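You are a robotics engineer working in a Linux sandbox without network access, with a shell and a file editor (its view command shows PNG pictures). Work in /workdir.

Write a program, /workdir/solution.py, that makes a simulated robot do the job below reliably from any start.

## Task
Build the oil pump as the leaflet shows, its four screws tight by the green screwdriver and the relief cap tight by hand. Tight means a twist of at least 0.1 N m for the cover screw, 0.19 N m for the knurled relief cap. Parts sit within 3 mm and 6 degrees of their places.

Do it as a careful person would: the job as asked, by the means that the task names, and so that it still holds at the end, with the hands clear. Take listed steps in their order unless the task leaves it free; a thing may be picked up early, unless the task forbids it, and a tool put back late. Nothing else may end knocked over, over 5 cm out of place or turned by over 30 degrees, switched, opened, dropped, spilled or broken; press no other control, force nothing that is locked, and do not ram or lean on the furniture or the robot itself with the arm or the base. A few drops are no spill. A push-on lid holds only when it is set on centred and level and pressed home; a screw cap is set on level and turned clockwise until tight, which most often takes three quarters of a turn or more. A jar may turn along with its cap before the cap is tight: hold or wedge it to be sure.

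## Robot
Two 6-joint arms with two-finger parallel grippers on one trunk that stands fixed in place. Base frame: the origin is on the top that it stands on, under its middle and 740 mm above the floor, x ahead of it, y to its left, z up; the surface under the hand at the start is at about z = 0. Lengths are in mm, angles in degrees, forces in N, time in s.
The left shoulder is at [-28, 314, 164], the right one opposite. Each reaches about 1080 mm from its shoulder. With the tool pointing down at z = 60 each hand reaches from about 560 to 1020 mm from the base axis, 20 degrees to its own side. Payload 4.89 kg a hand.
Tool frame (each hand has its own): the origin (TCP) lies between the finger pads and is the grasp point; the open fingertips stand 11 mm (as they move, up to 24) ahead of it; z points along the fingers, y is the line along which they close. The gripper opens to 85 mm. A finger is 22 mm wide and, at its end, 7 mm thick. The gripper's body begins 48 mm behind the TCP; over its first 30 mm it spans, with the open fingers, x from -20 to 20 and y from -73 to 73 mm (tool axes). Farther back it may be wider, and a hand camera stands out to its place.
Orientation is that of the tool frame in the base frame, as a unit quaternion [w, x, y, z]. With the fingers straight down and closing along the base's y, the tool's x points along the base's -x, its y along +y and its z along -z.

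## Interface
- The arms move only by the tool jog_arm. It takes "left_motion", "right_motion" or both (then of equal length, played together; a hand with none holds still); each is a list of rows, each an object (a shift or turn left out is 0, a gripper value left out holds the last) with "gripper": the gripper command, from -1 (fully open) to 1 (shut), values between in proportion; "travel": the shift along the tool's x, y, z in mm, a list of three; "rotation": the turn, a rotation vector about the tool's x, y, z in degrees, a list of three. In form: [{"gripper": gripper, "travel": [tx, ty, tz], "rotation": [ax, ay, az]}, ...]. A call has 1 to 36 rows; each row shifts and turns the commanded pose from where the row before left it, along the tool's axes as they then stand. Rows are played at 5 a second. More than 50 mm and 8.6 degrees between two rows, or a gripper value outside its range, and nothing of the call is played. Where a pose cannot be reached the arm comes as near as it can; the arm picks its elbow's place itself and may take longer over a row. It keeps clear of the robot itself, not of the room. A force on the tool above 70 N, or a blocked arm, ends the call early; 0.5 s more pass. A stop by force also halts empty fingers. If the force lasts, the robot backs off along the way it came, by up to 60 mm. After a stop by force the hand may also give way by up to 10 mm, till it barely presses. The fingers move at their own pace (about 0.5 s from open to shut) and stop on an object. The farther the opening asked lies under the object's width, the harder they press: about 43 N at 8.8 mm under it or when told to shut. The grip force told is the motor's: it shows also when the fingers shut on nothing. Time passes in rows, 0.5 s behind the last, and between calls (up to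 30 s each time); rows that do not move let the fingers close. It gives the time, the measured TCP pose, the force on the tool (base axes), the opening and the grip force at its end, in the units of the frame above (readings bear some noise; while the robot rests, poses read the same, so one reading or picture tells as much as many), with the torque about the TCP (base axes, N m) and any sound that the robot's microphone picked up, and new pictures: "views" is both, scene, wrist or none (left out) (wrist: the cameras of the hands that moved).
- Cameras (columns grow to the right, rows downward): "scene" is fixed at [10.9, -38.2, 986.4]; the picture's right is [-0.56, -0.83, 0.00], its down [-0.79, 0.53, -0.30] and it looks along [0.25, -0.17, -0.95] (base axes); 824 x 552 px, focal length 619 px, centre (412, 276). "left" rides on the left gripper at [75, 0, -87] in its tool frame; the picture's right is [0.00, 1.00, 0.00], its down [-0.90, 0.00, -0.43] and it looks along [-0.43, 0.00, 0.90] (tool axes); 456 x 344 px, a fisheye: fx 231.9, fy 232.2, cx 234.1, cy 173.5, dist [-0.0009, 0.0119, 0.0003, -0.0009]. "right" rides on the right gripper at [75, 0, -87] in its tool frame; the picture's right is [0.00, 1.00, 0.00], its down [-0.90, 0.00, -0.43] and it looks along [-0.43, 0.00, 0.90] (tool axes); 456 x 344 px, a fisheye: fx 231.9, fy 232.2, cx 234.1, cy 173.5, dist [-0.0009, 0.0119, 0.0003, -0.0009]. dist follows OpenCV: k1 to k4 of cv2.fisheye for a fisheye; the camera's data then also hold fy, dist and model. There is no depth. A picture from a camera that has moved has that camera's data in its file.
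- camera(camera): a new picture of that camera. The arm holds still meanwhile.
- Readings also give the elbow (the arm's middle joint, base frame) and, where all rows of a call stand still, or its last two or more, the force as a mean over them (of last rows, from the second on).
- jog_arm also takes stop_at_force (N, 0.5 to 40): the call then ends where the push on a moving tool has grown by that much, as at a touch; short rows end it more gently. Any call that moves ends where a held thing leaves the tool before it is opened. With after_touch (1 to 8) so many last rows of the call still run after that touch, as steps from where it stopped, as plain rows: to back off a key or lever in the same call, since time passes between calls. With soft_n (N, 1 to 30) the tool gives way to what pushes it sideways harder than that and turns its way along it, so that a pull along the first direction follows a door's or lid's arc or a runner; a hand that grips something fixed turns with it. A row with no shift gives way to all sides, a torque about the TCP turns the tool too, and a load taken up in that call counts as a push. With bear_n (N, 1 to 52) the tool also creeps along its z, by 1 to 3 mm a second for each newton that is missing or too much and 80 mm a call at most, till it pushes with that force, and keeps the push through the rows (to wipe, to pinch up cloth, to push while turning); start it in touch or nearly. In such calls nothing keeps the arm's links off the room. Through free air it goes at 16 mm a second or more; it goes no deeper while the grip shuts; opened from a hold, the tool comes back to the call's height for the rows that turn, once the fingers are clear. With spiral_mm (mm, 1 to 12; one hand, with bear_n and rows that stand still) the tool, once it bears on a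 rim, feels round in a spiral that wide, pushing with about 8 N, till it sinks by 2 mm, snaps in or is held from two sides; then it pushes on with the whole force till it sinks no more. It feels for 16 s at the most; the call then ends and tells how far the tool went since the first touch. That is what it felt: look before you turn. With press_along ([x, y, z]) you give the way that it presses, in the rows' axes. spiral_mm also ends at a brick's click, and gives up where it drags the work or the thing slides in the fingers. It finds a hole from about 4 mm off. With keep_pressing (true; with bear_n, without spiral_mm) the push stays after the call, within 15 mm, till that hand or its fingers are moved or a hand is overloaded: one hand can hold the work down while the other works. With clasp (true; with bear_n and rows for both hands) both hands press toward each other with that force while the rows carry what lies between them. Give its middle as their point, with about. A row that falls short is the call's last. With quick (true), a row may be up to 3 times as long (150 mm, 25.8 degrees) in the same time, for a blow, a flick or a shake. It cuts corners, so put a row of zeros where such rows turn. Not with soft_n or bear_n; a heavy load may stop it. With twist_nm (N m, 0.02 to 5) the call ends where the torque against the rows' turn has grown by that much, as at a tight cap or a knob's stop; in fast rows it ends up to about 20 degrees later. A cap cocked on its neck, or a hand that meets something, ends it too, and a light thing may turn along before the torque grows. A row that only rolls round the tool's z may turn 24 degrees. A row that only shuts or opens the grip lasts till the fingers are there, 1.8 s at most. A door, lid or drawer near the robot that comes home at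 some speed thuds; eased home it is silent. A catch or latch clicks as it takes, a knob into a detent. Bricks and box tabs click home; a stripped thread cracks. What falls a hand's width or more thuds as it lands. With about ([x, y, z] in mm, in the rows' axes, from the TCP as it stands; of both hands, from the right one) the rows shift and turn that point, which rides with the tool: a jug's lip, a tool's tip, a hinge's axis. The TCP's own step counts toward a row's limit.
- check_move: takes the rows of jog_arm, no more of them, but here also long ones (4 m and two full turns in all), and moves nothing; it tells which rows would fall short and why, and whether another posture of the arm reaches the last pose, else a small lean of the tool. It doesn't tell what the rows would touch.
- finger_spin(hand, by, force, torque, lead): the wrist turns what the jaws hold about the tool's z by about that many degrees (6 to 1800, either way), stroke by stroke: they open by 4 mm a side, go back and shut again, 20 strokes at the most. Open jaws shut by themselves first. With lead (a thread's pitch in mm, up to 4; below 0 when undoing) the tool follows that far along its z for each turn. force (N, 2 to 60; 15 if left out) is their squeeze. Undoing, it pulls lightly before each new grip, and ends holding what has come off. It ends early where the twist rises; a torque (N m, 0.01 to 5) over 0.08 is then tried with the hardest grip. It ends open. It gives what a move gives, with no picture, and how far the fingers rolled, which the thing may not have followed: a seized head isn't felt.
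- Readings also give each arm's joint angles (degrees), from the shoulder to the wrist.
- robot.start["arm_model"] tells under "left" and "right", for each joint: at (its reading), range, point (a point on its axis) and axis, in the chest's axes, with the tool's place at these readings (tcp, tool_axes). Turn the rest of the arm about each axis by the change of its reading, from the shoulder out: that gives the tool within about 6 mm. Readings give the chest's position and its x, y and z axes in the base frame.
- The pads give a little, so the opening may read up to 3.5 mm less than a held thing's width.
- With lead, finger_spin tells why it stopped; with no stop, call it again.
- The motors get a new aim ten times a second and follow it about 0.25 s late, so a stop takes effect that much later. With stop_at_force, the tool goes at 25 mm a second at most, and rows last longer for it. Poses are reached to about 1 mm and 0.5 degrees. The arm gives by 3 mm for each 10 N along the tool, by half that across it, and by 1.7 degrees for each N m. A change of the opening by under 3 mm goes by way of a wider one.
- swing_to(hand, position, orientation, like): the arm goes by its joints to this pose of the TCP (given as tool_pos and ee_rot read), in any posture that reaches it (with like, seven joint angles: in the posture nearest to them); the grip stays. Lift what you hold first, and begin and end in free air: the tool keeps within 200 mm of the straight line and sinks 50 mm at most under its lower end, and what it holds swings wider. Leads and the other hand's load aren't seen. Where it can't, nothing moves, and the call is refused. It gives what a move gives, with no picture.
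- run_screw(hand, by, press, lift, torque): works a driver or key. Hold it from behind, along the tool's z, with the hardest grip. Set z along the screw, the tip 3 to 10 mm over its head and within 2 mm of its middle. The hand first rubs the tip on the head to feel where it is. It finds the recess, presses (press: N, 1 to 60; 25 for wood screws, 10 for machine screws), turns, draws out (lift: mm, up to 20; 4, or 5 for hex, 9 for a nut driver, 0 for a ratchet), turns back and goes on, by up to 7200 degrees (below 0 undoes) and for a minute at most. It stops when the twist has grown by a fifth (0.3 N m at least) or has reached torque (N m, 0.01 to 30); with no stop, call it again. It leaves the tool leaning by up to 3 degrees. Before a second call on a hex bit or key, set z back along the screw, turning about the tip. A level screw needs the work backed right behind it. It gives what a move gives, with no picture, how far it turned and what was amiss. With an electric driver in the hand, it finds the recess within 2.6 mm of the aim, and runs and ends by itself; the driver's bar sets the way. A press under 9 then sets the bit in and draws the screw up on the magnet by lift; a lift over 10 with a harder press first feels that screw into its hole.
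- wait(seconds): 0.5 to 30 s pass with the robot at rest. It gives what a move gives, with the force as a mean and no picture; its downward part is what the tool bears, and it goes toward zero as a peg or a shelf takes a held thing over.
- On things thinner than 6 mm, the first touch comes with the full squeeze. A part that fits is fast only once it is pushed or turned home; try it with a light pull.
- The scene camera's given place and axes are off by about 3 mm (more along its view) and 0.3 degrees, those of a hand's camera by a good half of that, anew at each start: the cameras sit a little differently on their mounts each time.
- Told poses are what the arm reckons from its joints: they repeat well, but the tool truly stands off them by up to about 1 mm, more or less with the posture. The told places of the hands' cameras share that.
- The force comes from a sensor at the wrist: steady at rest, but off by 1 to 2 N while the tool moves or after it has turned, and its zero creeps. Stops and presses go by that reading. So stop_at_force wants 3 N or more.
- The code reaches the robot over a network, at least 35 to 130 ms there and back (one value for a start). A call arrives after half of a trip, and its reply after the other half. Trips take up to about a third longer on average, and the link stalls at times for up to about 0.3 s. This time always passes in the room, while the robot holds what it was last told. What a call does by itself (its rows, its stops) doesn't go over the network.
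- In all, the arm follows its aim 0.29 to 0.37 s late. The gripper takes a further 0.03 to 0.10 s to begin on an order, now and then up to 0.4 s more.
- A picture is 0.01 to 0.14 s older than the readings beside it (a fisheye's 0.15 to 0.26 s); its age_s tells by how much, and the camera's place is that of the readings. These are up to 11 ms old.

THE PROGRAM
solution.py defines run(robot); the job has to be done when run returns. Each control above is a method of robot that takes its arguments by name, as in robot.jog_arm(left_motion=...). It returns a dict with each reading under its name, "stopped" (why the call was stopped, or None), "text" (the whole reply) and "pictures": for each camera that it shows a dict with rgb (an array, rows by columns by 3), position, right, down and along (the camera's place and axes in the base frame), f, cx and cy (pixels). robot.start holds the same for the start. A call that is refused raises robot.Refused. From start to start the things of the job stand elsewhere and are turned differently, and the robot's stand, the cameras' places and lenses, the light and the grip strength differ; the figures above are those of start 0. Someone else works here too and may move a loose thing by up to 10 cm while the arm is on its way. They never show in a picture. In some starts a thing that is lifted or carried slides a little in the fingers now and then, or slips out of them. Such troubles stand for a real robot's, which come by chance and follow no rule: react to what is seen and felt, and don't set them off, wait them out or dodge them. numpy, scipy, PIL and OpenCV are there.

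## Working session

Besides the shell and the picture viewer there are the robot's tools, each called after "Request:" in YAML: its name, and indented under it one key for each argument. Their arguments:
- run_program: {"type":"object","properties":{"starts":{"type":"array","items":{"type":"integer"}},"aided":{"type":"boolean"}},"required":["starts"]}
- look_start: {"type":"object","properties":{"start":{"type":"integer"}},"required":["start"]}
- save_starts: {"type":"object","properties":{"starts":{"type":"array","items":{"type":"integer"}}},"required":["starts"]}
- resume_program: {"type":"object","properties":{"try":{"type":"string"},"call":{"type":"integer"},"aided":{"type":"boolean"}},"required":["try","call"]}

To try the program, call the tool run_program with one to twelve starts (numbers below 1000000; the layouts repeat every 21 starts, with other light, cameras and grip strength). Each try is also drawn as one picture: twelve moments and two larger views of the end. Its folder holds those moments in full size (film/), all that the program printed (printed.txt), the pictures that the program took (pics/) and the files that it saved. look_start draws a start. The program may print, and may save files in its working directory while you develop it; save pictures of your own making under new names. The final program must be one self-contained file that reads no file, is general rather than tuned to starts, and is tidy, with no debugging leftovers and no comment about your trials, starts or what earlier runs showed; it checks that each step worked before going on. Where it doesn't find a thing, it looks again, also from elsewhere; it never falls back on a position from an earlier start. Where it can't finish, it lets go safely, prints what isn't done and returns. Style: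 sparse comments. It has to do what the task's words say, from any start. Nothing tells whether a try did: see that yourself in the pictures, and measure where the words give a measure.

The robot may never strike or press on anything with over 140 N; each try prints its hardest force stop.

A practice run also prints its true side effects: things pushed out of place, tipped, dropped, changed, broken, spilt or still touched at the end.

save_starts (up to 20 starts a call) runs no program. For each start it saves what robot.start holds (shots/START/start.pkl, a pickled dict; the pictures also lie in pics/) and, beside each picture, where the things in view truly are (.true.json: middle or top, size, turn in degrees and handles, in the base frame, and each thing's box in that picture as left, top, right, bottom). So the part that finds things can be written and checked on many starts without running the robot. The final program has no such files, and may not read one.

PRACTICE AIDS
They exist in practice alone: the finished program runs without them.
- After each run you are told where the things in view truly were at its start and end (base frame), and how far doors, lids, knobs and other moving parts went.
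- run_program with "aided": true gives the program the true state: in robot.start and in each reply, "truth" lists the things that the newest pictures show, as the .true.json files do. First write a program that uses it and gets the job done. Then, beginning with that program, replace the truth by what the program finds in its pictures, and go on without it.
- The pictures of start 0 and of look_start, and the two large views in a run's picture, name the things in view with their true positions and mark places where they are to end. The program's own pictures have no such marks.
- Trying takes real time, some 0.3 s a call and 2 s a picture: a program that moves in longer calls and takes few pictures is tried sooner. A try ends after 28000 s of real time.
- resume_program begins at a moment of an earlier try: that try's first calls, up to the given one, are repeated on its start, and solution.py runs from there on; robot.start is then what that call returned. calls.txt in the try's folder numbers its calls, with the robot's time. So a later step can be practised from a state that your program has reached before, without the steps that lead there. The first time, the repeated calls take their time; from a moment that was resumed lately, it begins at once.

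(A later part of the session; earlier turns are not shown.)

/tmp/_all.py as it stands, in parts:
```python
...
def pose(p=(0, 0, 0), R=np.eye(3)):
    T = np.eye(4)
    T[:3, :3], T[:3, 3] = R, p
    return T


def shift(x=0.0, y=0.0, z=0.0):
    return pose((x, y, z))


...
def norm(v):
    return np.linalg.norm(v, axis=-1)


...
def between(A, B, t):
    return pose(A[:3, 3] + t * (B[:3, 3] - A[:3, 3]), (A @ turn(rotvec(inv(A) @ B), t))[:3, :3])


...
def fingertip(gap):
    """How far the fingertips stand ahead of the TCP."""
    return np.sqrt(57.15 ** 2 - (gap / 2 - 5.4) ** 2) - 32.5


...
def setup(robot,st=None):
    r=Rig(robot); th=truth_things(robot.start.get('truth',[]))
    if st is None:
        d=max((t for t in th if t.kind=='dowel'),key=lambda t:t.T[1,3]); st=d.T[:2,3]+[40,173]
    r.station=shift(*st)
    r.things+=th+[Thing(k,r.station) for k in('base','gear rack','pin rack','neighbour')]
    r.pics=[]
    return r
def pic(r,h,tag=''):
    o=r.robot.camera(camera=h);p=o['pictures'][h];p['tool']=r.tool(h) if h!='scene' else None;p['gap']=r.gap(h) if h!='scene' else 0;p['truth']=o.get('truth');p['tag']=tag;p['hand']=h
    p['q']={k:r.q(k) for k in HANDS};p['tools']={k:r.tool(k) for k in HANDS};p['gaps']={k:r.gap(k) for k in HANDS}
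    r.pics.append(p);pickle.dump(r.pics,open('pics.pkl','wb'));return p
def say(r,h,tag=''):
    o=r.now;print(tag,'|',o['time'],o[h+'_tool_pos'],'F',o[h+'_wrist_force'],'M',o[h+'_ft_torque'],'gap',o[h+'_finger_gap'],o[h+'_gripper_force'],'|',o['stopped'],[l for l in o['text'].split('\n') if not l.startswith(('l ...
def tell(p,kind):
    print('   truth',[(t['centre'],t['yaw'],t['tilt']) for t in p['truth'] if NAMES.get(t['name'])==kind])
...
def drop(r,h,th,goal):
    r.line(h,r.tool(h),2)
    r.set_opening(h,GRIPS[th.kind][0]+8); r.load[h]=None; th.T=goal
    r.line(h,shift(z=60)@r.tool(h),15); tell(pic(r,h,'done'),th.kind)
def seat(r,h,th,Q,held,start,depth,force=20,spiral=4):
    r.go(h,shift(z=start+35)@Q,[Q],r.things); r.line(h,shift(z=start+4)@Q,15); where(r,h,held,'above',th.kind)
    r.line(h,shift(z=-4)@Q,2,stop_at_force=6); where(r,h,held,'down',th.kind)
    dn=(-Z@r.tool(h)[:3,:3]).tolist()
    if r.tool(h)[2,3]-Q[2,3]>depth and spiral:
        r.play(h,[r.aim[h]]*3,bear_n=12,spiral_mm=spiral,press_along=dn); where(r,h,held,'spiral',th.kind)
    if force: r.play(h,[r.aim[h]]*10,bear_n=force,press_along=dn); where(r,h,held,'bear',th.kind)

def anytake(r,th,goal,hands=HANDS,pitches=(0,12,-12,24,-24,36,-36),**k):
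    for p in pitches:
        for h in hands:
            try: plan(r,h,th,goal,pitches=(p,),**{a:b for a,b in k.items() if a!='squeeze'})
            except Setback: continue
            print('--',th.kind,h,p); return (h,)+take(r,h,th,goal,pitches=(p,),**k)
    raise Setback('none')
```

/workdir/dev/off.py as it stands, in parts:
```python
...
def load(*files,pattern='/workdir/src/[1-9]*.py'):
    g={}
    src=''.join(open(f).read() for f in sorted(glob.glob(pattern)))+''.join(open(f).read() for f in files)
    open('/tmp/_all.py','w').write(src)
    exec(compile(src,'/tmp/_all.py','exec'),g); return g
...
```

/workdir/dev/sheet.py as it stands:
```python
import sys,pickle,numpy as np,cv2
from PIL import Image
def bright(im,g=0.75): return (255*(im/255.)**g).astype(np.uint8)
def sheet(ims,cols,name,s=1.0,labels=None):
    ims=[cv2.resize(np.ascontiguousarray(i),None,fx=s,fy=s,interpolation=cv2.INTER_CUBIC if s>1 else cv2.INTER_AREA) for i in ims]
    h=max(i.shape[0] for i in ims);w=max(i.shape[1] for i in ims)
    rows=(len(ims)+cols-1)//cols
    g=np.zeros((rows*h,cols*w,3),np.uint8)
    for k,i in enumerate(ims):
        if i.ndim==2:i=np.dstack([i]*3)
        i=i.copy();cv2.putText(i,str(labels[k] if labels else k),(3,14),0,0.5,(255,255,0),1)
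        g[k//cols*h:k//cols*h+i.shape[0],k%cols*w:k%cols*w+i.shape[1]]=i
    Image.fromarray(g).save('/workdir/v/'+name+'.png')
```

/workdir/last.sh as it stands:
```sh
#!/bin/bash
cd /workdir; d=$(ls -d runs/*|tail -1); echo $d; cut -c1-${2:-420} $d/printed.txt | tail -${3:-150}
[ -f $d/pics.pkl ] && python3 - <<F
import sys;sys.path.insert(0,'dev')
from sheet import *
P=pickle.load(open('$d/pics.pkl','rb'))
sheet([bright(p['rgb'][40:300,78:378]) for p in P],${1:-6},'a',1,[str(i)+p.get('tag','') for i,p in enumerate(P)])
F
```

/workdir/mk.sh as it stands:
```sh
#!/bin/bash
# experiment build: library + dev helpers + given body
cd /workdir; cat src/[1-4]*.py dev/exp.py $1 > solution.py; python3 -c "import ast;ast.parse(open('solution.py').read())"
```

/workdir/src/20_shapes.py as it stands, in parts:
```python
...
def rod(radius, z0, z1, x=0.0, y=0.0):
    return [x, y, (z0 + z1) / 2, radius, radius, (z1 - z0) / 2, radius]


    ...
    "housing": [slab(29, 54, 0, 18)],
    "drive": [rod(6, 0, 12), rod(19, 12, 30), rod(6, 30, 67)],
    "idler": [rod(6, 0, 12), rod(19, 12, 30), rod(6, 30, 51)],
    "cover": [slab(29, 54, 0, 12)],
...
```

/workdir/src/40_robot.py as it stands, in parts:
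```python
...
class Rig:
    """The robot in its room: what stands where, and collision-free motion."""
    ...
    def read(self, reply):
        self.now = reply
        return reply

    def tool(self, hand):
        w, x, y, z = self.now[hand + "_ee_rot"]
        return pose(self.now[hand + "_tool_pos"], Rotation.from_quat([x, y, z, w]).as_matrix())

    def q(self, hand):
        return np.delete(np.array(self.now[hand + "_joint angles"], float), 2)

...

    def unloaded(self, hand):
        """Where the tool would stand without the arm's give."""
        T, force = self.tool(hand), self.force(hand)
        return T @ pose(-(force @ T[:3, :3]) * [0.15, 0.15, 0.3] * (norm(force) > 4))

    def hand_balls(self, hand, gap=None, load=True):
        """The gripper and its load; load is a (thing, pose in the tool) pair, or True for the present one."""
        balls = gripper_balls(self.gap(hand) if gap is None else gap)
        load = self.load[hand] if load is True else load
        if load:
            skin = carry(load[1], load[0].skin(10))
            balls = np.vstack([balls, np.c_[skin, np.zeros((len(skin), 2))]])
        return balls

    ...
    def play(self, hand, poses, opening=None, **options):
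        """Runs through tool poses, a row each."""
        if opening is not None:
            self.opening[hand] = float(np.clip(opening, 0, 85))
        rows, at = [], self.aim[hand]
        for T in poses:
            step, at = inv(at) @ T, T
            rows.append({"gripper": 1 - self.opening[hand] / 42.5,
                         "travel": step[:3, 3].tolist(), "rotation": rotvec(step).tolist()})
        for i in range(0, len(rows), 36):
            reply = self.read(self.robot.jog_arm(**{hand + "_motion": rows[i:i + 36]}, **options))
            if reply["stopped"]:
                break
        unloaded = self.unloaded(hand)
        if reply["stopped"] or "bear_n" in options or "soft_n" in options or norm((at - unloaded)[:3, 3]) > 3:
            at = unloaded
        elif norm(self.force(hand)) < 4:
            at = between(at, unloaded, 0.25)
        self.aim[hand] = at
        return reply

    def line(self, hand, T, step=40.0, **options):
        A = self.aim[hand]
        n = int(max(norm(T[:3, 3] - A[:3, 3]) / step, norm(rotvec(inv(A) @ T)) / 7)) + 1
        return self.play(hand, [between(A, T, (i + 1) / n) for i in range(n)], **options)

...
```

View /workdir/v/a.png

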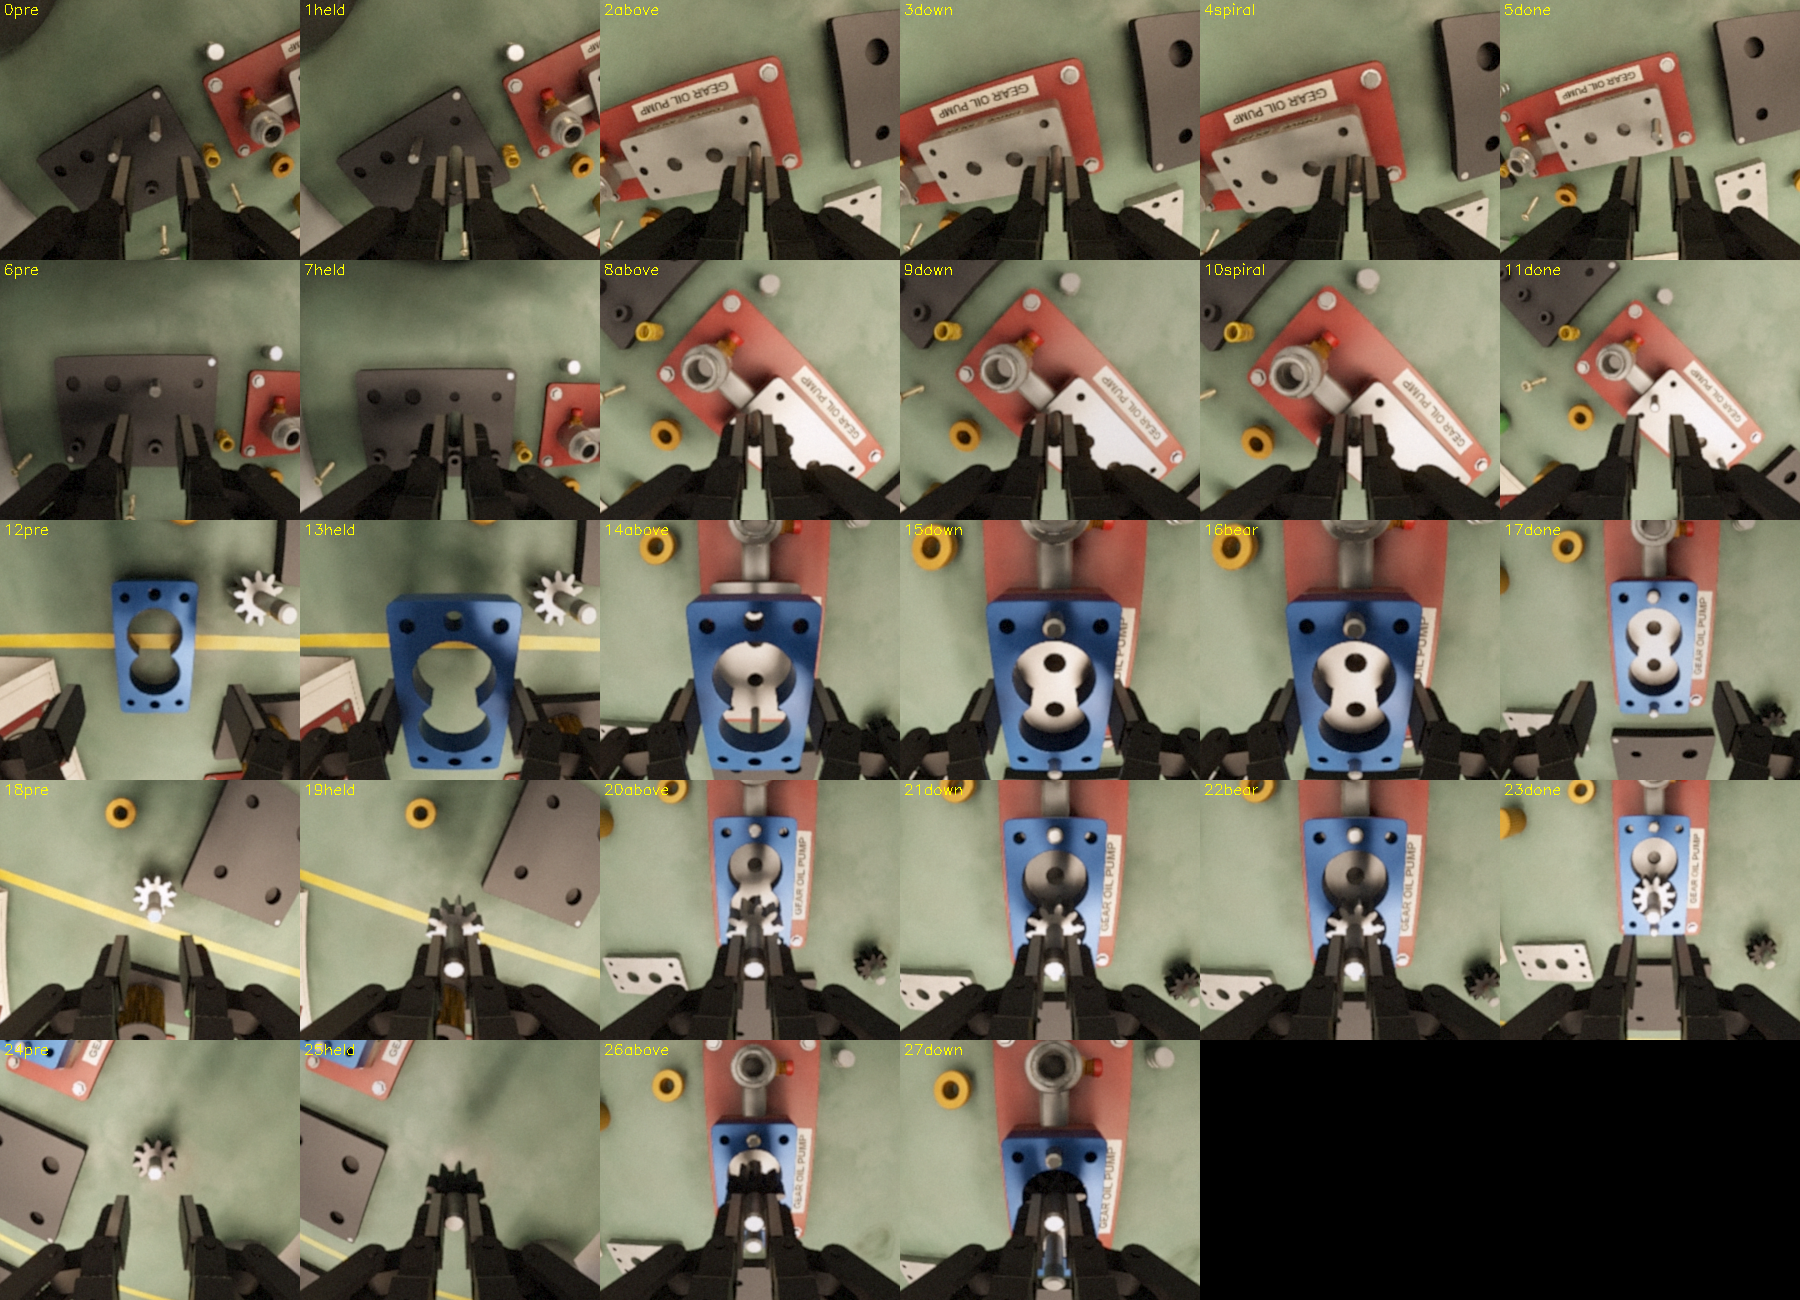

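```bash
cd /workdir && python3 - <<'E'
s=open('src/20_shapes.py').read()
s=s.replace('"drive": [rod(6, 0, 12), rod(19, 12, 30), rod(6, 30, 67)]','"drive": [rod(6, 0, 11), rod(19, 11, 28), rod(6, 28, 67)]').replace('"idler": [rod(6, 0, 12), rod(19, 12, 30), rod(6, 30, 51)]','"idler": [rod(6, 0, 11), rod(19, 11, 28), rod(6, 28, 51)]')
open('src/20_shapes.py','w').write(s)
E
cat > exps/e1.py <<'E'
def run(robot):
    r=setup(robot); S=r.station
    of=lambda k:[t for t in r.things if t.kind==k]
    def do(th,goal,start,depth,force,spiral=4,off=(0,0),**k):
        goal=S@shift(*goal)
        h,Q,held=anytake(r,th,shift(*off)@goal,**k)
        seat(r,h,th,Q,held,start,depth,force=force,spiral=spiral); drop(r,h,th,goal)
    for th,y in zip(of('dowel'),(45,-45)): do(th,(0,y,16.5),12,6,0,lift=10)
    do(of('housing')[0],(0,0,28),30,6,0,lift=2,skip=of('dowel')+of('base'),spare=20)
    do(of('drive')[0],(0,16,17.5),30,4,0,lift=2)
    do(of('idler')[0],(0,-16,17.5),30,4,0,lift=2)
    r.pics.clear();print('=======')
    do(of('cover')[0],(0,0,46),39,4,15,lift=2,skip=of('dowel')+of('housing'),spare=20)
    do(of('bush')[0],(0,16,46),39,4,20,lift=2)
    do(of('bush')[1],(0,-16,46),24,4,20,lift=2)
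    for th,xy in zip(of('screw'),((20,43),(-20,43),(20,-43),(-20,-43))): do(th,(*xy,28),30,4,0,lift=2)
    do(of('piston')[0],(0,-92,41),12,4,0,lift=2)
    do(of('spring')[0],(0,-92,41),14,4,0,lift=2)
    do(of('cap')[0],(0,-92,45),20,14,5,lift=2)
E
./mk.sh exps/e1.py
```

```text
(no output)
```

Request:
run_program:
  starts: [13]
  aided: true

```text
start 13: the program ran to its end; ended at 384 s after 260 calls; force stops 0; side effects: none; picture: runs/016_start13/film.png
truly, at the start (base frame, mm): dowel pin middle [260.0, -360.0, 25.0], turned -90.0 degrees; dowel pin middle [260.0, -398.0, 25.0], turned -90.0 degrees; gear housing middle [441.0, 117.0, 9.0], turned -89.0 degrees; long-shafted drive gear middle [372.0, 69.0, 34.0], turned 66.0 degrees; black idler gear middle [172.0, -96.0, 26.0], turned -108.0 degrees; pump cover middle [436.0, -67.0, 6.0], turned 4.0 degrees; bronze bush middle [368.0, -269.0, 10.0], turned -10.0 degrees; bronze bush middle [424.0, 11.0, 10.0], turned 16.0 degrees; relief piston middle [230.0, -290.0, 11.0], turned -124.0 degrees; relief spring middle [315.0, -332.0, 13.0], turned 172.0 degrees; cover screw middle [374.0, -326.0, 20.0], turned -151.0 degrees; cover screw middle [392.0, -424.0, 20.0], turned -98.0 degrees; cover screw middle [345.0, -543.0, 20.0], turned -33.0 degrees; cover screw middle [383.0, -498.0, 20.0], turned 144.0 degrees; knurled relief cap middle [453.0, -248.0, 19.0], turned -5.0 degrees; green cross screwdriver middle [451.0, -428.0, 15.0], turned -92.0 degrees
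truly, at the end (base frame, mm): dowel pin middle [300.0, -142.0, 37.0], turned -76.0 degrees; dowel pin middle [300.0, -232.0, 37.0], turned -45.0 degrees; gear housing middle [300.0, -187.0, 37.0], turned -90.0 degrees; long-shafted drive gear middle [300.0, -171.0, 51.0], turned 45.0 degrees; black idler gear middle [300.0, -203.0, 43.0], turned -135.0 degrees; pump cover middle [300.0, -188.0, 52.0], turned -90.0 degrees; bronze bush middle [300.0, -171.0, 57.0], turned 12.0 degrees; bronze bush middle [300.0, -204.0, 57.0], turned 6.0 degrees; relief piston middle [300.0, -280.0, 33.0], turned -118.0 degrees; relief spring middle [300.0, -279.0, 57.0], turned -180.0 degrees; cover screw middle [320.0, -144.0, 47.0], turned -166.0 degrees; cover screw middle [280.0, -144.0, 47.0], turned -14.0 degrees; cover screw middle [320.0, -230.0, 47.0], turned 34.0 degrees; cover screw middle [280.0, -230.0, 47.0], turned -134.0 degrees; knurled relief cap middle [300.0, -279.0, 63.0], turned -14.0 degrees; green cross screwdriver middle [451.0, -428.0, 15.0], turned -92.0 degrees
-90
-- spring right 12
plan spring 12 3.6 3.5 -98 -90
at | 345.9 [314.7, -325.8, 41.4] F [-8.6, 10.5, 2.1] M [-1.36, -1.14, 0.26] gap 29.1 0.0 | None []
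shut | 347.3 [314.6, -325.8, 41.3] F [-9.0, 10.6, 2.1] M [-1.38, -1.19, 0.27] gap 13.1 43.1 | None []
up | 349.1 [314.1, -326.7, 100.7] F [-9.5, 10.5, 1.7] M [-1.38, -1.25, 0.28] gap 13.1 42.5 | None []
   truth [([313.0, -332.0, 73.0], 173.0, 0)]
above | 351.9 [298.5, -271.2, 101.3] F [-9.7, 11.0, 2.4] M [-1.41, -1.25, 0.26] gap 13.1 42.6 | None []
     part at [ 298.4 -277.2   60. ]
   truth [([298.0, -277.0, 73.0], -179.0, 1)]
down | 354.1 [299.7, -271.7, 92.7] F [1.0, -1.4, 1.1] M [0.06, -0.02, -0.01] gap 13.1 42.6 | stopped in row 8 (right hand): the force on the tool changed by as much as was asked; the commanded pose now lies on the row's line, as far along as the tool got []
     part at [ 299.6 -277.8   51.4]
   truth [([299.0, -278.0, 65.0], -179.0, 1)]
spiral | 357.1 [300.4, -272.7, 85.4] F [0.3, -0.1, 1.3] M [-0.04, 0.04, -0.01] gap 13.1 43.2 | stopped in row 3 (right hand): it sank and bears again, or is held from two sides; the commanded pose is now the measured one ['the right tool went since the first touch: [0.2, -0.4, -6.4]']
     part at [ 300.3 -278.8   44.1]
   truth [([300.0, -279.0, 57.0], -180.0, 1)]
   truth [([300.0, -279.0, 57.0], -180.0, 0)]
plan cap 0 8.0 13.5 -95 -105
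-- cap right 0
plan cap 0 8.0 13.5 -95 -105
at | 366.8 [453.5, -248.0, 39.7] F [0.6, -0.4, 1.0] M [0.07, 0.08, 0.0] gap 48.0 0.1 | None []
shut | 368.1 [453.4, -247.9, 39.4] F [1.3, -0.2, 1.1] M [0.04, 0.22, -0.01] gap 31.7 42.8 | None []
up | 369.9 [453.1, -247.7, 99.1] F [1.7, -0.7, -1.4] M [0.09, 0.24, -0.02] gap 31.7 43.0 | None []
   truth [([453.0, -248.0, 79.0], -5.0, 0)]
above | 373.3 [300.0, -279.1, 108.7] F [1.6, -0.1, -0.9] M [0.01, 0.23, 0.0] gap 31.7 43.1 | None []
     part at [ 299.8 -279.3   69.3]
   truth [([300.0, -279.0, 88.0], -14.0, 0)]
down | 377.0 [300.2, -279.6, 84.2] F [0.1, -0.7, -2.9] M [0.07, -0.07, 0.0] gap 31.7 42.6 | stopped in row 15 (right hand): the force on the tool changed by as much as was asked; the commanded pose now lies on the row's line, as far along as the tool got []
     part at [ 300.1 -279.8   44.8]
   truth [([300.0, -279.0, 63.0], -14.0, 0)]
bear | 380.0 [300.3, -279.6, 84.1] F [-2.9, -1.2, 5.2] M [0.12, -0.06, 0.01] gap 31.7 42.8 | None []
     part at [ 300.1 -279.8   44.7]
   truth [([300.0, -279.0, 63.0], -14.0, 0)]
   truth [([300.0, -279.0, 63.0], -14.0, 0)]
```

```bash
cd /workdir && ./last.sh 6 260 400 | sed -n '/=====/,$p' | sed 's/; the commanded pose.*//; s/the force on the tool changed by as much as was asked/FORCE/' | grep -v '^plan\|^at |\|^up |'
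```

```text
=======
-- cover right 0
shut | 128.6 [435.3, -66.7, 22.2] F [-0.3, 2.0, 0.7] M [-0.31, -0.03, -0.01] gap 57.9 42.5 | None []
   truth [([437.0, -67.0, 66.0], 4.0, 0)]
above | 135.5 [299.9, -186.4, 111.2] F [-0.5, -0.6, -1.8] M [0.11, -0.05, -0.01] gap 57.9 42.5 | None []
     part at [ 299.9 -187.1   89. ]
   truth [([300.0, -187.0, 95.0], -90.0, 0)]
down | 141.0 [300.2, -186.3, 68.5] F [0.3, 0.2, -1.6] M [-0.03, 0.02, 0.0] gap 57.9 43.5 | stopped in row 24 (right hand): FORCE
     part at [ 300.2 -187.    46.3]
   truth [([300.0, -187.0, 52.0], -90.0, 0)]
bear | 143.9 [301.1, -186.1, 67.7] F [1.6, 0.8, 9.8] M [-0.02, 0.32, -0.09] gap 57.9 42.7 | None []
     part at [ 301.1 -186.7   45.5]
   truth [([301.0, -187.0, 52.0], -90.0, 0)]
   truth [([301.0, -187.0, 52.0], -90.0, 0)]
-- bush right 0
shut | 155.2 [367.6, -269.3, 34.6] F [-0.6, 0.2, -0.1] M [-0.04, -0.12, -0.02] gap 25.0 42.7 | None []
   truth [([367.0, -269.0, 70.0], -11.0, 0), ([424.0, 11.0, 10.0], 16.0, 0)]
above | 160.1 [299.7, -170.9, 123.2] F [-0.1, 0.5, 0.5] M [-0.07, -0.01, 0.01] gap 25.0 42.9 | None []
     part at [ 299.5 -170.7   88.6]
   truth [([300.0, -170.0, 98.0], 14.0, 0), ([424.0, 11.0, 10.0], 16.0, 0)]
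down | 165.6 [300.3, -171.2, 82.0] F [0.3, 1.1, 0.3] M [-0.16, 0.0, -0.01] gap 25.0 42.6 | stopped in row 24 (right hand): FORCE
     part at [ 300.1 -171.    47.4]
   truth [([300.0, -171.0, 57.0], 14.0, 1), ([424.0, 11.0, 10.0], 16.0, 0)]
bear | 168.5 [300.3, -171.2, 81.9] F [-5.3, -2.2, 21.0] M [-0.15, 0.11, 0.0] gap 25.0 43.1 | None []
     part at [ 300.1 -171.    47.3]
   truth [([300.0, -171.0, 57.0], 14.0, 1), ([424.0, 11.0, 10.0], 16.0, 0)]
   truth [([300.0, -171.0, 57.0], 13.0, 0), ([424.0, 11.0, 10.0], 16.0, 0)]
-- bush right 0
shut | 180.2 [423.7, 10.7, 35.0] F [0.1, 1.6, -0.1] M [-0.23, -0.01, -0.02] gap 25.0 42.6 | None []
   truth [([300.0, -171.0, 57.0], 13.0, 0), ([424.0, 11.0, 70.0], 18.0, 0)]
above | 186.0 [299.1, -203.0, 108.5] F [-0.4, 0.5, -1.1] M [-0.06, -0.05, -0.02] gap 25.0 42.4 | None []
     part at [ 299.1 -203.    73.5]
   truth [([300.0, -171.0, 57.0], 13.0, 0), ([299.0, -203.0, 84.0], 2.0, 0)]
down | 189.9 [300.1, -203.3, 82.0] F [-0.3, -0.2, 0.8] M [0.02, -0.01, 0.01] gap 25.0 42.7 | stopped in row 16 (right hand): FORCE
     part at [ 300.1 -203.2   47. ]
   truth [([300.0, -171.0, 57.0], 13.0, 0), ([300.0, -203.0, 57.0], 2.0, 0)]
bear | 192.8 [300.1, -203.2, 81.9] F [-4.9, -2.0, 18.5] M [-0.02, 0.13, -0.01] gap 25.0 42.6 | None []
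     part at [ 300.1 -203.1   46.9]
   truth [([300.0, -171.0, 57.0], 13.0, 0), ([300.0, -203.0, 57.0], 2.0, 0)]
   truth [([300.0, -171.0, 57.0], 12.0, 0), ([299.0, -203.0, 57.0], 6.0, 0)]
-- screw right 0
shut | 204.5 [373.7, -326.0, 55.7] F [0.3, -1.1, -0.6] M [0.15, 0.01, -0.01] gap 10.9 43.2 | None []
   truth [([374.0, -326.0, 81.0], -151.0, 0), ([392.0, -424.0, 20.0], -98.0, 0), ([345.0, -543.0, 20.0], -33.0, 0), ([383.0, -498.0, 20.0], 144.0, 0)]
above | 209.9 [319.8, -144.3, 117.5] F [1.5, -1.6, -0.5] M [0.21, 0.2, 0.01] gap 10.9 43.2 | None []
     part at [ 319.7 -144.6   61.8]
   truth [([320.0, -145.0, 82.0], -165.0, 0), ([392.0, -424.0, 20.0], -98.0, 0), ([345.0, -543.0, 20.0], -33.0, 0), ([383.0, -498.0, 20.0], 144.0, 0)]
down | 214.5 [320.1, -144.1, 83.3] F [-1.1, -1.0, 0.7] M [0.15, -0.17, 0.0] gap 10.9 42.9 | stopped in row 19 (right hand): FORCE
     part at [ 320.  -144.4   27.6]
   truth [([320.0, -144.0, 47.0], -166.0, 0), ([392.0, -424.0, 20.0], -98.0, 0), ([345.0, -543.0, 20.0], -33.0, 0), ([383.0, -498.0, 20.0], 144.0, 0)]
   truth [([320.0, -144.0, 47.0], -166.0, 0), ([392.0, -424.0, 20.0], -98.0, 0), ([345.0, -543.0, 20.0], -33.0, 0), ([383.0, -498.0, 20.0], 144.0, 0)]
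-- screw right 0
shut | 226.4 [391.4, -424.0, 56.2] F [2.1, -3.7, -0.6] M [0.53, 0.26, 0.03] gap 10.9 42.6 | None []
   truth [([320.0, -144.0, 47.0], -166.0, 0), ([392.0, -424.0, 80.0], -98.0, 0), ([345.0, -543.0, 20.0], -33.0, 0), ([383.0, -498.0, 20.0], 144.0, 0)]
above | 234.2 [280.6, -144.8, 118.2] F [-2.0, 1.3, 0.6] M [-0.18, -0.28, 0.0] gap 10.9 42.4 | None []
     part at [ 280.6 -144.4   62. ]
   truth [([320.0, -144.0, 47.0], -166.0, 0), ([281.0, -144.0, 82.0], -15.0, 1), ([345.0, -543.0, 20.0], -33.0, 0), ([383.0, -498.0, 20.0], 144.0, 0)]
down | 239.1 [280.1, -145.1, 83.5] F [0.7, 0.0, 0.7] M [-0.07, 0.17, 0.0] gap 10.9 42.7 | stopped in row 20 (right hand): FORCE
     part at [ 280.1 -144.7   27.3]
   truth [([320.0, -144.0, 47.0], -166.0, 0), ([280.0, -144.0, 47.0], -14.0, 0), ([345.0, -543.0, 20.0], -33.0, 0), ([383.0, -498.0, 20.0], 144.0, 0)]
   truth [([320.0, -144.0, 47.0], -166.0, 0), ([280.0, -144.0, 47.0], -14.0, 0), ([345.0, -543.0, 20.0], -33.0, 0), ([383.0, -498.0, 20.0], 144.0, 0)]
-- screw right -24
shut | 255.2 [346.5, -535.3, 54.5] F [6.6, -9.6, -4.6] M [0.94, 0.9, -0.5] gap 10.2 42.7 | None []
   truth [([320.0, -144.0, 47.0], -166.0, 0), ([280.0, -144.0, 47.0], -14.0, 0), ([346.0, -545.0, 79.0], -34.0, 2), ([383.0, -498.0, 20.0], 144.0, 0)]
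above | 261.1 [317.0, -226.3, 114.4] F [5.4, -6.5, -3.7] M [0.67, 0.5, 0.08] gap 10.2 42.6 | None []
     part at [ 322.9 -232.1   60. ]
   truth [([320.0, -144.0, 47.0], -166.0, 0), ([280.0, -144.0, 47.0], -14.0, 0), ([323.0, -231.0, 80.0], 29.0, 2), ([383.0, -498.0, 20.0], 144.0, 0)]
down | 262.7 [317.4, -225.9, 112.5] F [1.0, -0.2, 0.7] M [0.01, 0.02, -0.01] gap 10.2 42.9 | stopped in row 4 (right hand): FORCE
     part at [ 323.5 -231.6   58.1]
   truth [([320.0, -144.0, 47.0], -166.0, 0), ([280.0, -144.0, 47.0], -14.0, 0), ([323.0, -231.0, 78.0], 29.0, 2), ([383.0, -498.0, 20.0], 144.0, 0)]
spiral | 276.6 [313.0, -223.6, 84.9] F [0.9, -0.2, 1.2] M [0.03, 0.03, -0.03] gap 10.2 43.2 | stopped in row 3 (right hand): it sank and bears again, or is held from two sides
     part at [ 318.5 -229.2   30.4]
   truth [([320.0, -144.0, 47.0], -166.0, 0), ([280.0, -144.0, 47.0], -14.0, 0), ([319.0, -230.0, 52.0], 29.0, 4), ([383.0, -498.0, 20.0], 144.0, 0)]
   truth [([320.0, -144.0, 47.0], -166.0, 0), ([280.0, -144.0, 47.0], -14.0, 0), ([320.0, -230.0, 47.0], 34.0, 0), ([383.0, -498.0, 20.0], 144.0, 0)]
-- screw right 12
shut | 290.4 [379.4, -496.9, 55.7] F [5.9, -6.1, -0.3] M [0.81, 0.74, 0.18] gap 10.9 42.7 | None []
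   truth [([320.0, -144.0, 47.0], -166.0, 0), ([280.0, -144.0, 47.0], -14.0, 0), ([320.0, -230.0, 47.0], 34.0, 0), ([383.0, -498.0, 80.0], 144.0, 1)]
above | 296.9 [278.7, -233.6, 117.5] F [4.9, -4.6, 0.7] M [0.6, 0.65, 0.19] gap 10.9 42.8 | None []
     part at [ 279.8 -230.    61.8]
   truth [([320.0, -144.0, 47.0], -166.0, 0), ([280.0, -144.0, 47.0], -14.0, 0), ([320.0, -230.0, 47.0], 34.0, 0), ([280.0, -230.0, 82.0], -135.0, 1)]
down | 301.6 [279.0, -233.4, 84.0] F [0.5, 0.1, 0.4] M [-0.02, 0.01, 0.01] gap 10.9 42.6 | stopped in row 19 (right hand): FORCE
     part at [ 280.2 -229.9   28.3]
   truth [([320.0, -144.0, 47.0], -166.0, 0), ([280.0, -144.0, 47.0], -14.0, 0), ([320.0, -230.0, 47.0], 34.0, 0), ([281.0, -230.0, 48.0], -134.0, 2)]
   truth [([320.0, -144.0, 47.0], -166.0, 0), ([280.0, -144.0, 47.0], -14.0, 0), ([320.0, -230.0, 47.0], 34.0, 0), ([280.0, -230.0, 47.0], -134.0, 0)]
-- piston left 0
shut | 320.7 [230.3, -289.9, 35.9] F [2.8, -1.0, 0.7] M [0.08, 0.41, -0.08] gap 14.1 43.3 | None []
   truth [([230.0, -289.0, 71.0], -125.0, 0)]
above | 325.5 [299.9, -278.9, 92.8] F [2.3, -1.8, 0.3] M [0.2, 0.34, -0.08] gap 14.1 42.9 | None []
     part at [ 300.  -278.7   56.9]
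   truth [([300.0, -278.0, 68.0], -121.0, 0)]
down | 328.6 [300.0, -279.5, 76.3] F [-0.2, 0.0, 0.8] M [-0.05, -0.04, 0.01] gap 14.1 42.4 | stopped in row 10 (left hand): FORCE
     part at [ 300.1 -279.3   40.4]
   truth [([300.0, -279.0, 51.0], -121.0, 0)]
   truth [([300.0, -279.0, 33.0], -118.0, 0)]
-- spring right 12
shut | 347.3 [314.6, -325.8, 41.3] F [-9.0, 10.6, 2.1] M [-1.38, -1.19, 0.27] gap 13.1 43.1 | None []
   truth [([313.0, -332.0, 73.0], 173.0, 0)]
above | 351.9 [298.5, -271.2, 101.3] F [-9.7, 11.0, 2.4] M [-1.41, -1.25, 0.26] gap 13.1 42.6 | None []
     part at [ 298.4 -277.2   60. ]
   truth [([298.0, -277.0, 73.0], -179.0, 1)]
down | 354.1 [299.7, -271.7, 92.7] F [1.0, -1.4, 1.1] M [0.06, -0.02, -0.01] gap 13.1 42.6 | stopped in row 8 (right hand): FORCE
     part at [ 299.6 -277.8   51.4]
   truth [([299.0, -278.0, 65.0], -179.0, 1)]
spiral | 357.1 [300.4, -272.7, 85.4] F [0.3, -0.1, 1.3] M [-0.04, 0.04, -0.01] gap 13.1 43.2 | stopped in row 3 (right hand): it sank and bears again, or is held from two sides
     part at [ 300.3 -278.8   44.1]
   truth [([300.0, -279.0, 57.0], -180.0, 1)]
   truth [([300.0, -279.0, 57.0], -180.0, 0)]
-- cap right 0
shut | 368.1 [453.4, -247.9, 39.4] F [1.3, -0.2, 1.1] M [0.04, 0.22, -0.01] gap 31.7 42.8 | None []
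   truth [([453.0, -248.0, 79.0], -5.0, 0)]
above | 373.3 [300.0, -279.1, 108.7] F [1.6, -0.1, -0.9] M [0.01, 0.23, 0.0] gap 31.7 43.1 | None []
     part at [ 299.8 -279.3   69.3]
   truth [([300.0, -279.0, 88.0], -14.0, 0)]
down | 377.0 [300.2, -279.6, 84.2] F [0.1, -0.7, -2.9] M [0.07, -0.07, 0.0] gap 31.7 42.6 | stopped in row 15 (right hand): FORCE
     part at [ 300.1 -279.8   44.8]
   truth [([300.0, -279.0, 63.0], -14.0, 0)]
bear | 380.0 [300.3, -279.6, 84.1] F [-2.9, -1.2, 5.2] M [0.12, -0.06, 0.01] gap 31.7 42.8 | None []
     part at [ 300.1 -279.8   44.7]
   truth [([300.0, -279.0, 63.0], -14.0, 0)]
   truth [([300.0, -279.0, 63.0], -14.0, 0)]
```

View /workdir/runs/016_start13/film.png

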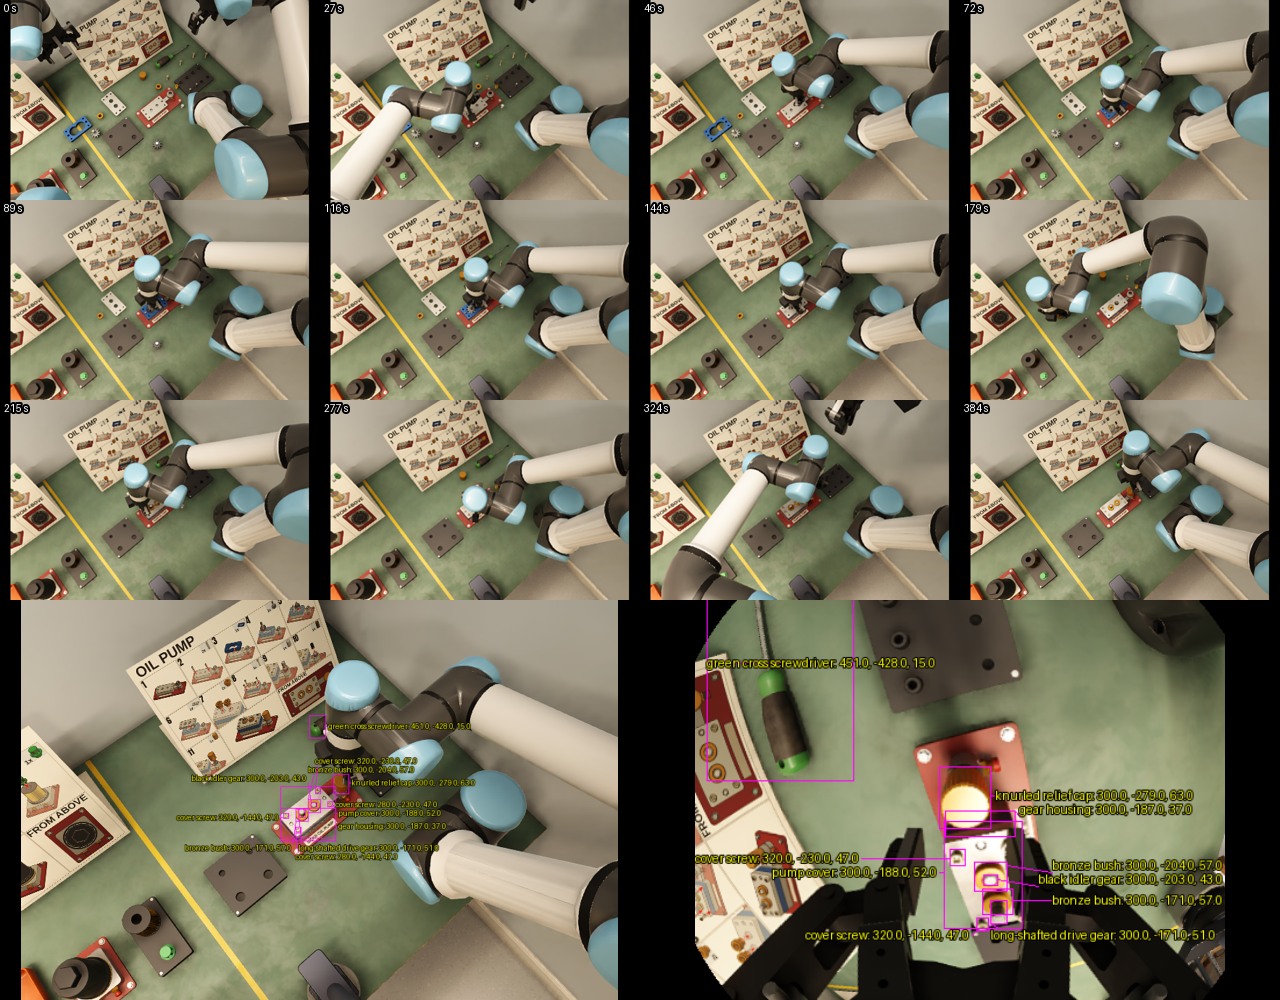

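```bash
cd /workdir && python3 - <<'E'
import sys;sys.path.insert(0,'dev')
from sheet import *
P=pickle.load(open('runs/016_start13/pics.pkl','rb'))
sel=[i for i,p in enumerate(P) if p['tag'] in('pre','held','above','done')]
print(len(sel))
sheet([bright(P[i]['rgb'][70:290,124:344]) for i in sel],8,'a',1.05,[str(i)+P[i]['tag'] for i in sel])
E
tail -3 runs/016_start13/calls.txt; grep -n "" runs/016_start13/calls.txt | sed -n '195,215p'
```

```text
40
258 382.5 s jog_arm
259 384.1 s jog_arm
260 384.2 s camera
195:195 290.4 s jog_arm
196:196 292.1 s jog_arm
197:197 292.2 s camera
198:198 295.6 s jog_arm
199:199 296.9 s jog_arm
200:200 297.1 s camera
201:201 301.6 s jog_arm
202:202 301.7 s camera
203:203 302.7 s jog_arm
204:204 304.5 s jog_arm
205:205 306.1 s jog_arm
206:206 306.2 s camera
207:207 307.8 s jog_arm
208:208 312.1 s jog_arm
209:209 317.6 s jog_arm
210:210 317.7 s camera
211:211 319.3 s jog_arm
212:212 320.7 s jog_arm
213:213 322.5 s jog_arm
214:214 322.6 s camera
215:215 324.1 s jog_arm
```

View /workdir/v/a.png

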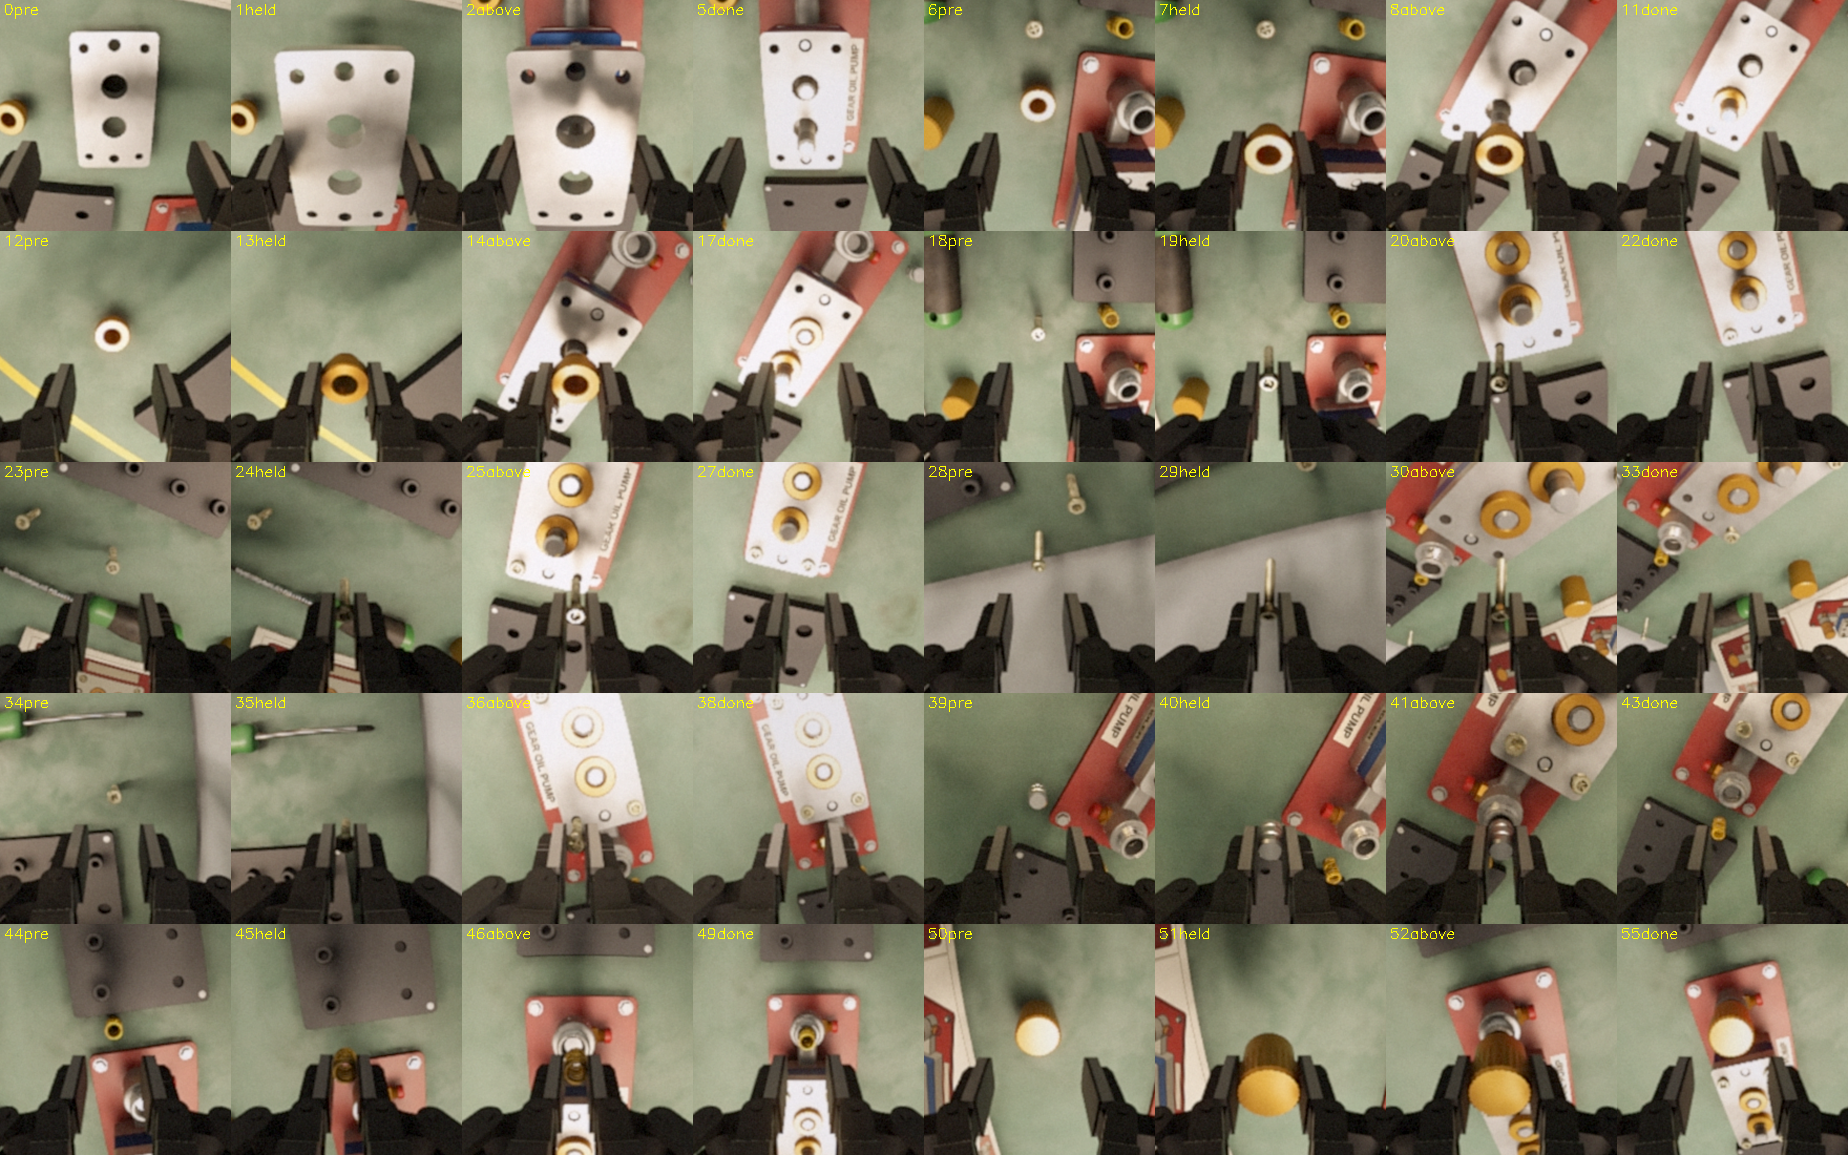

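```bash
cd /workdir && python3 - <<'E'
s=open('src/40_robot.py').read()
a=s.index('    def unloaded(self, hand):');b=s.index('    def hand_balls(')
s=s[:a]+s[b:]
a=s.index('        unloaded = self.unloaded(hand)');b=s.index('        self.aim[hand] = at\n')
s=s[:a]+'''        now = self.tool(hand)
        if reply["stopped"]:
            at = now
        elif "bear_n" in options:
            at = now @ pose(np.array(options.get("press_along", Z)) * 0.3 * options["bear_n"])
        else:
            at = between(at, now, 1.0 if norm((at - now)[:3, 3]) > 3 else 0.25)
'''+s[b:]
open('src/40_robot.py','w').write(s)
E
cat > exps/e2.py <<'E'
def run(robot):
    r=Rig(robot); r.station=S=shift(300,-187); r.pics=[]; h='right'
    r.opening[h]=40
    T=r.tool(h); T[:3,3]=[300,-279,64+fingertip(32)]
    r.line(h,T,15); say(r,h,'at'); tell(pic(r,h),'cap')
    for i in range(4):
        r.read(robot.finger_spin(hand=h,by=720,force=25,torque=0.35,lead=1.5)); say(r,h,'spin'); print(r.q(h)); tell(pic(r,h),'cap')
E
./mk.sh exps/e2.py
```

```text
(no output)
```

Request:
resume_program:
  try: "016_start13"
  call: 259
  aided: true

```text
start 13: the program ran to its end; ended at 495 s after 10 calls; force stops 0; side effects: none; picture: runs/017_start13/film.png
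truly, at the start (base frame, mm): dowel pin middle [260.0, -360.0, 25.0], turned -90.0 degrees; dowel pin middle [260.0, -398.0, 25.0], turned -90.0 degrees; gear housing middle [441.0, 117.0, 9.0], turned -89.0 degrees; long-shafted drive gear middle [372.0, 69.0, 34.0], turned 66.0 degrees; black idler gear middle [172.0, -96.0, 26.0], turned -108.0 degrees; pump cover middle [436.0, -67.0, 6.0], turned 4.0 degrees; bronze bush middle [368.0, -269.0, 10.0], turned -10.0 degrees; bronze bush middle [424.0, 11.0, 10.0], turned 16.0 degrees; relief piston middle [230.0, -290.0, 11.0], turned -124.0 degrees; relief spring middle [315.0, -332.0, 13.0], turned 172.0 degrees; cover screw middle [374.0, -326.0, 20.0], turned -151.0 degrees; cover screw middle [392.0, -424.0, 20.0], turned -98.0 degrees; cover screw middle [345.0, -543.0, 20.0], turned -33.0 degrees; cover screw middle [383.0, -498.0, 20.0], turned 144.0 degrees; knurled relief cap middle [453.0, -248.0, 19.0], turned -5.0 degrees; green cross screwdriver middle [451.0, -428.0, 15.0], turned -92.0 degrees
truly, at the end (base frame, mm): dowel pin middle [300.0, -142.0, 37.0], turned -76.0 degrees; dowel pin middle [300.0, -232.0, 37.0], turned -45.0 degrees; gear housing middle [300.0, -187.0, 37.0], turned -90.0 degrees; long-shafted drive gear middle [300.0, -171.0, 51.0], turned 45.0 degrees; black idler gear middle [300.0, -203.0, 43.0], turned -135.0 degrees; pump cover middle [300.0, -188.0, 52.0], turned -90.0 degrees; bronze bush middle [300.0, -171.0, 57.0], turned 12.0 degrees; bronze bush middle [300.0, -204.0, 57.0], turned 6.0 degrees; relief piston middle [300.0, -280.0, 33.0], turned -118.0 degrees; relief spring middle [300.0, -279.0, 57.0], turned -180.0 degrees; cover screw middle [320.0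, -144.0, 47.0], turned -166.0 degrees; cover screw middle [280.0, -144.0, 47.0], turned -14.0 degrees; cover screw middle [320.0, -230.0, 47.0], turned 34.0 degrees; cover screw middle [280.0, -230.0, 47.0], turned -134.0 degrees; knurled relief cap middle [300.0, -279.0, 59.0], turned -13.0 degrees; green cross screwdriver middle [451.0, -428.0, 15.0], turned -92.0 degrees
at | 385.7 [300.1, -279.4, 88.6] F [-0.5, -0.2, 0.1] M [0.02, -0.08, 0.01] gap 40.3 0.0 | None []
   truth [([300.0, -279.0, 63.0], -14.0, 0)]
spin | 429.5 [300.3, -279.4, 85.4] F [7.5, -10.1, -3.2] M [1.4, 1.0, 0.01] gap 47.7 0.0 | None ['fingers rolled: 720.0', 'strokes: 5']
[  1.6 -24.5 149.  123.8  90.  106.3]
   truth [([300.0, -279.0, 60.0], -15.0, 0)]
spin | 468.6 [300.0, -279.4, 84.1] F [6.0, -8.3, -3.5] M [1.16, 0.79, 0.02] gap 47.4 0.1 | the twist at the wrist rose to the torque asked for ['fingers rolled: 346.0', 'strokes: 4', 'stopped: the twist at the wrist rose to the torque asked for']
[  1.4 -24.5 149.3 124.3  89.9  62.7]
   truth [([300.0, -279.0, 59.0], -12.0, 0)]
spin | 481.6 [299.9, -279.2, 84.4] F [6.3, -8.9, -2.9] M [1.23, 0.85, 0.01] gap 47.4 0.0 | the twist at the wrist rose to the torque asked for ['fingers rolled: 0.0', 'strokes: 2', 'stopped: the twist at the wrist rose to the torque asked for']
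[  1.4 -24.5 149.2 124.2  89.8  69.7]
   truth [([300.0, -279.0, 59.0], -13.0, 0)]
spin | 494.8 [300.0, -278.6, 84.7] F [6.6, -9.0, -3.6] M [1.25, 0.87, 0.03] gap 46.4 0.0 | the twist at the wrist rose to the torque asked for ['fingers rolled: 0.0', 'strokes: 2', 'stopped: the twist at the wrist rose to the torque asked for']
[  1.4 -24.6 149.2 124.   89.7  75.8]
   truth [([300.0, -279.0, 59.0], -13.0, 0)]
```

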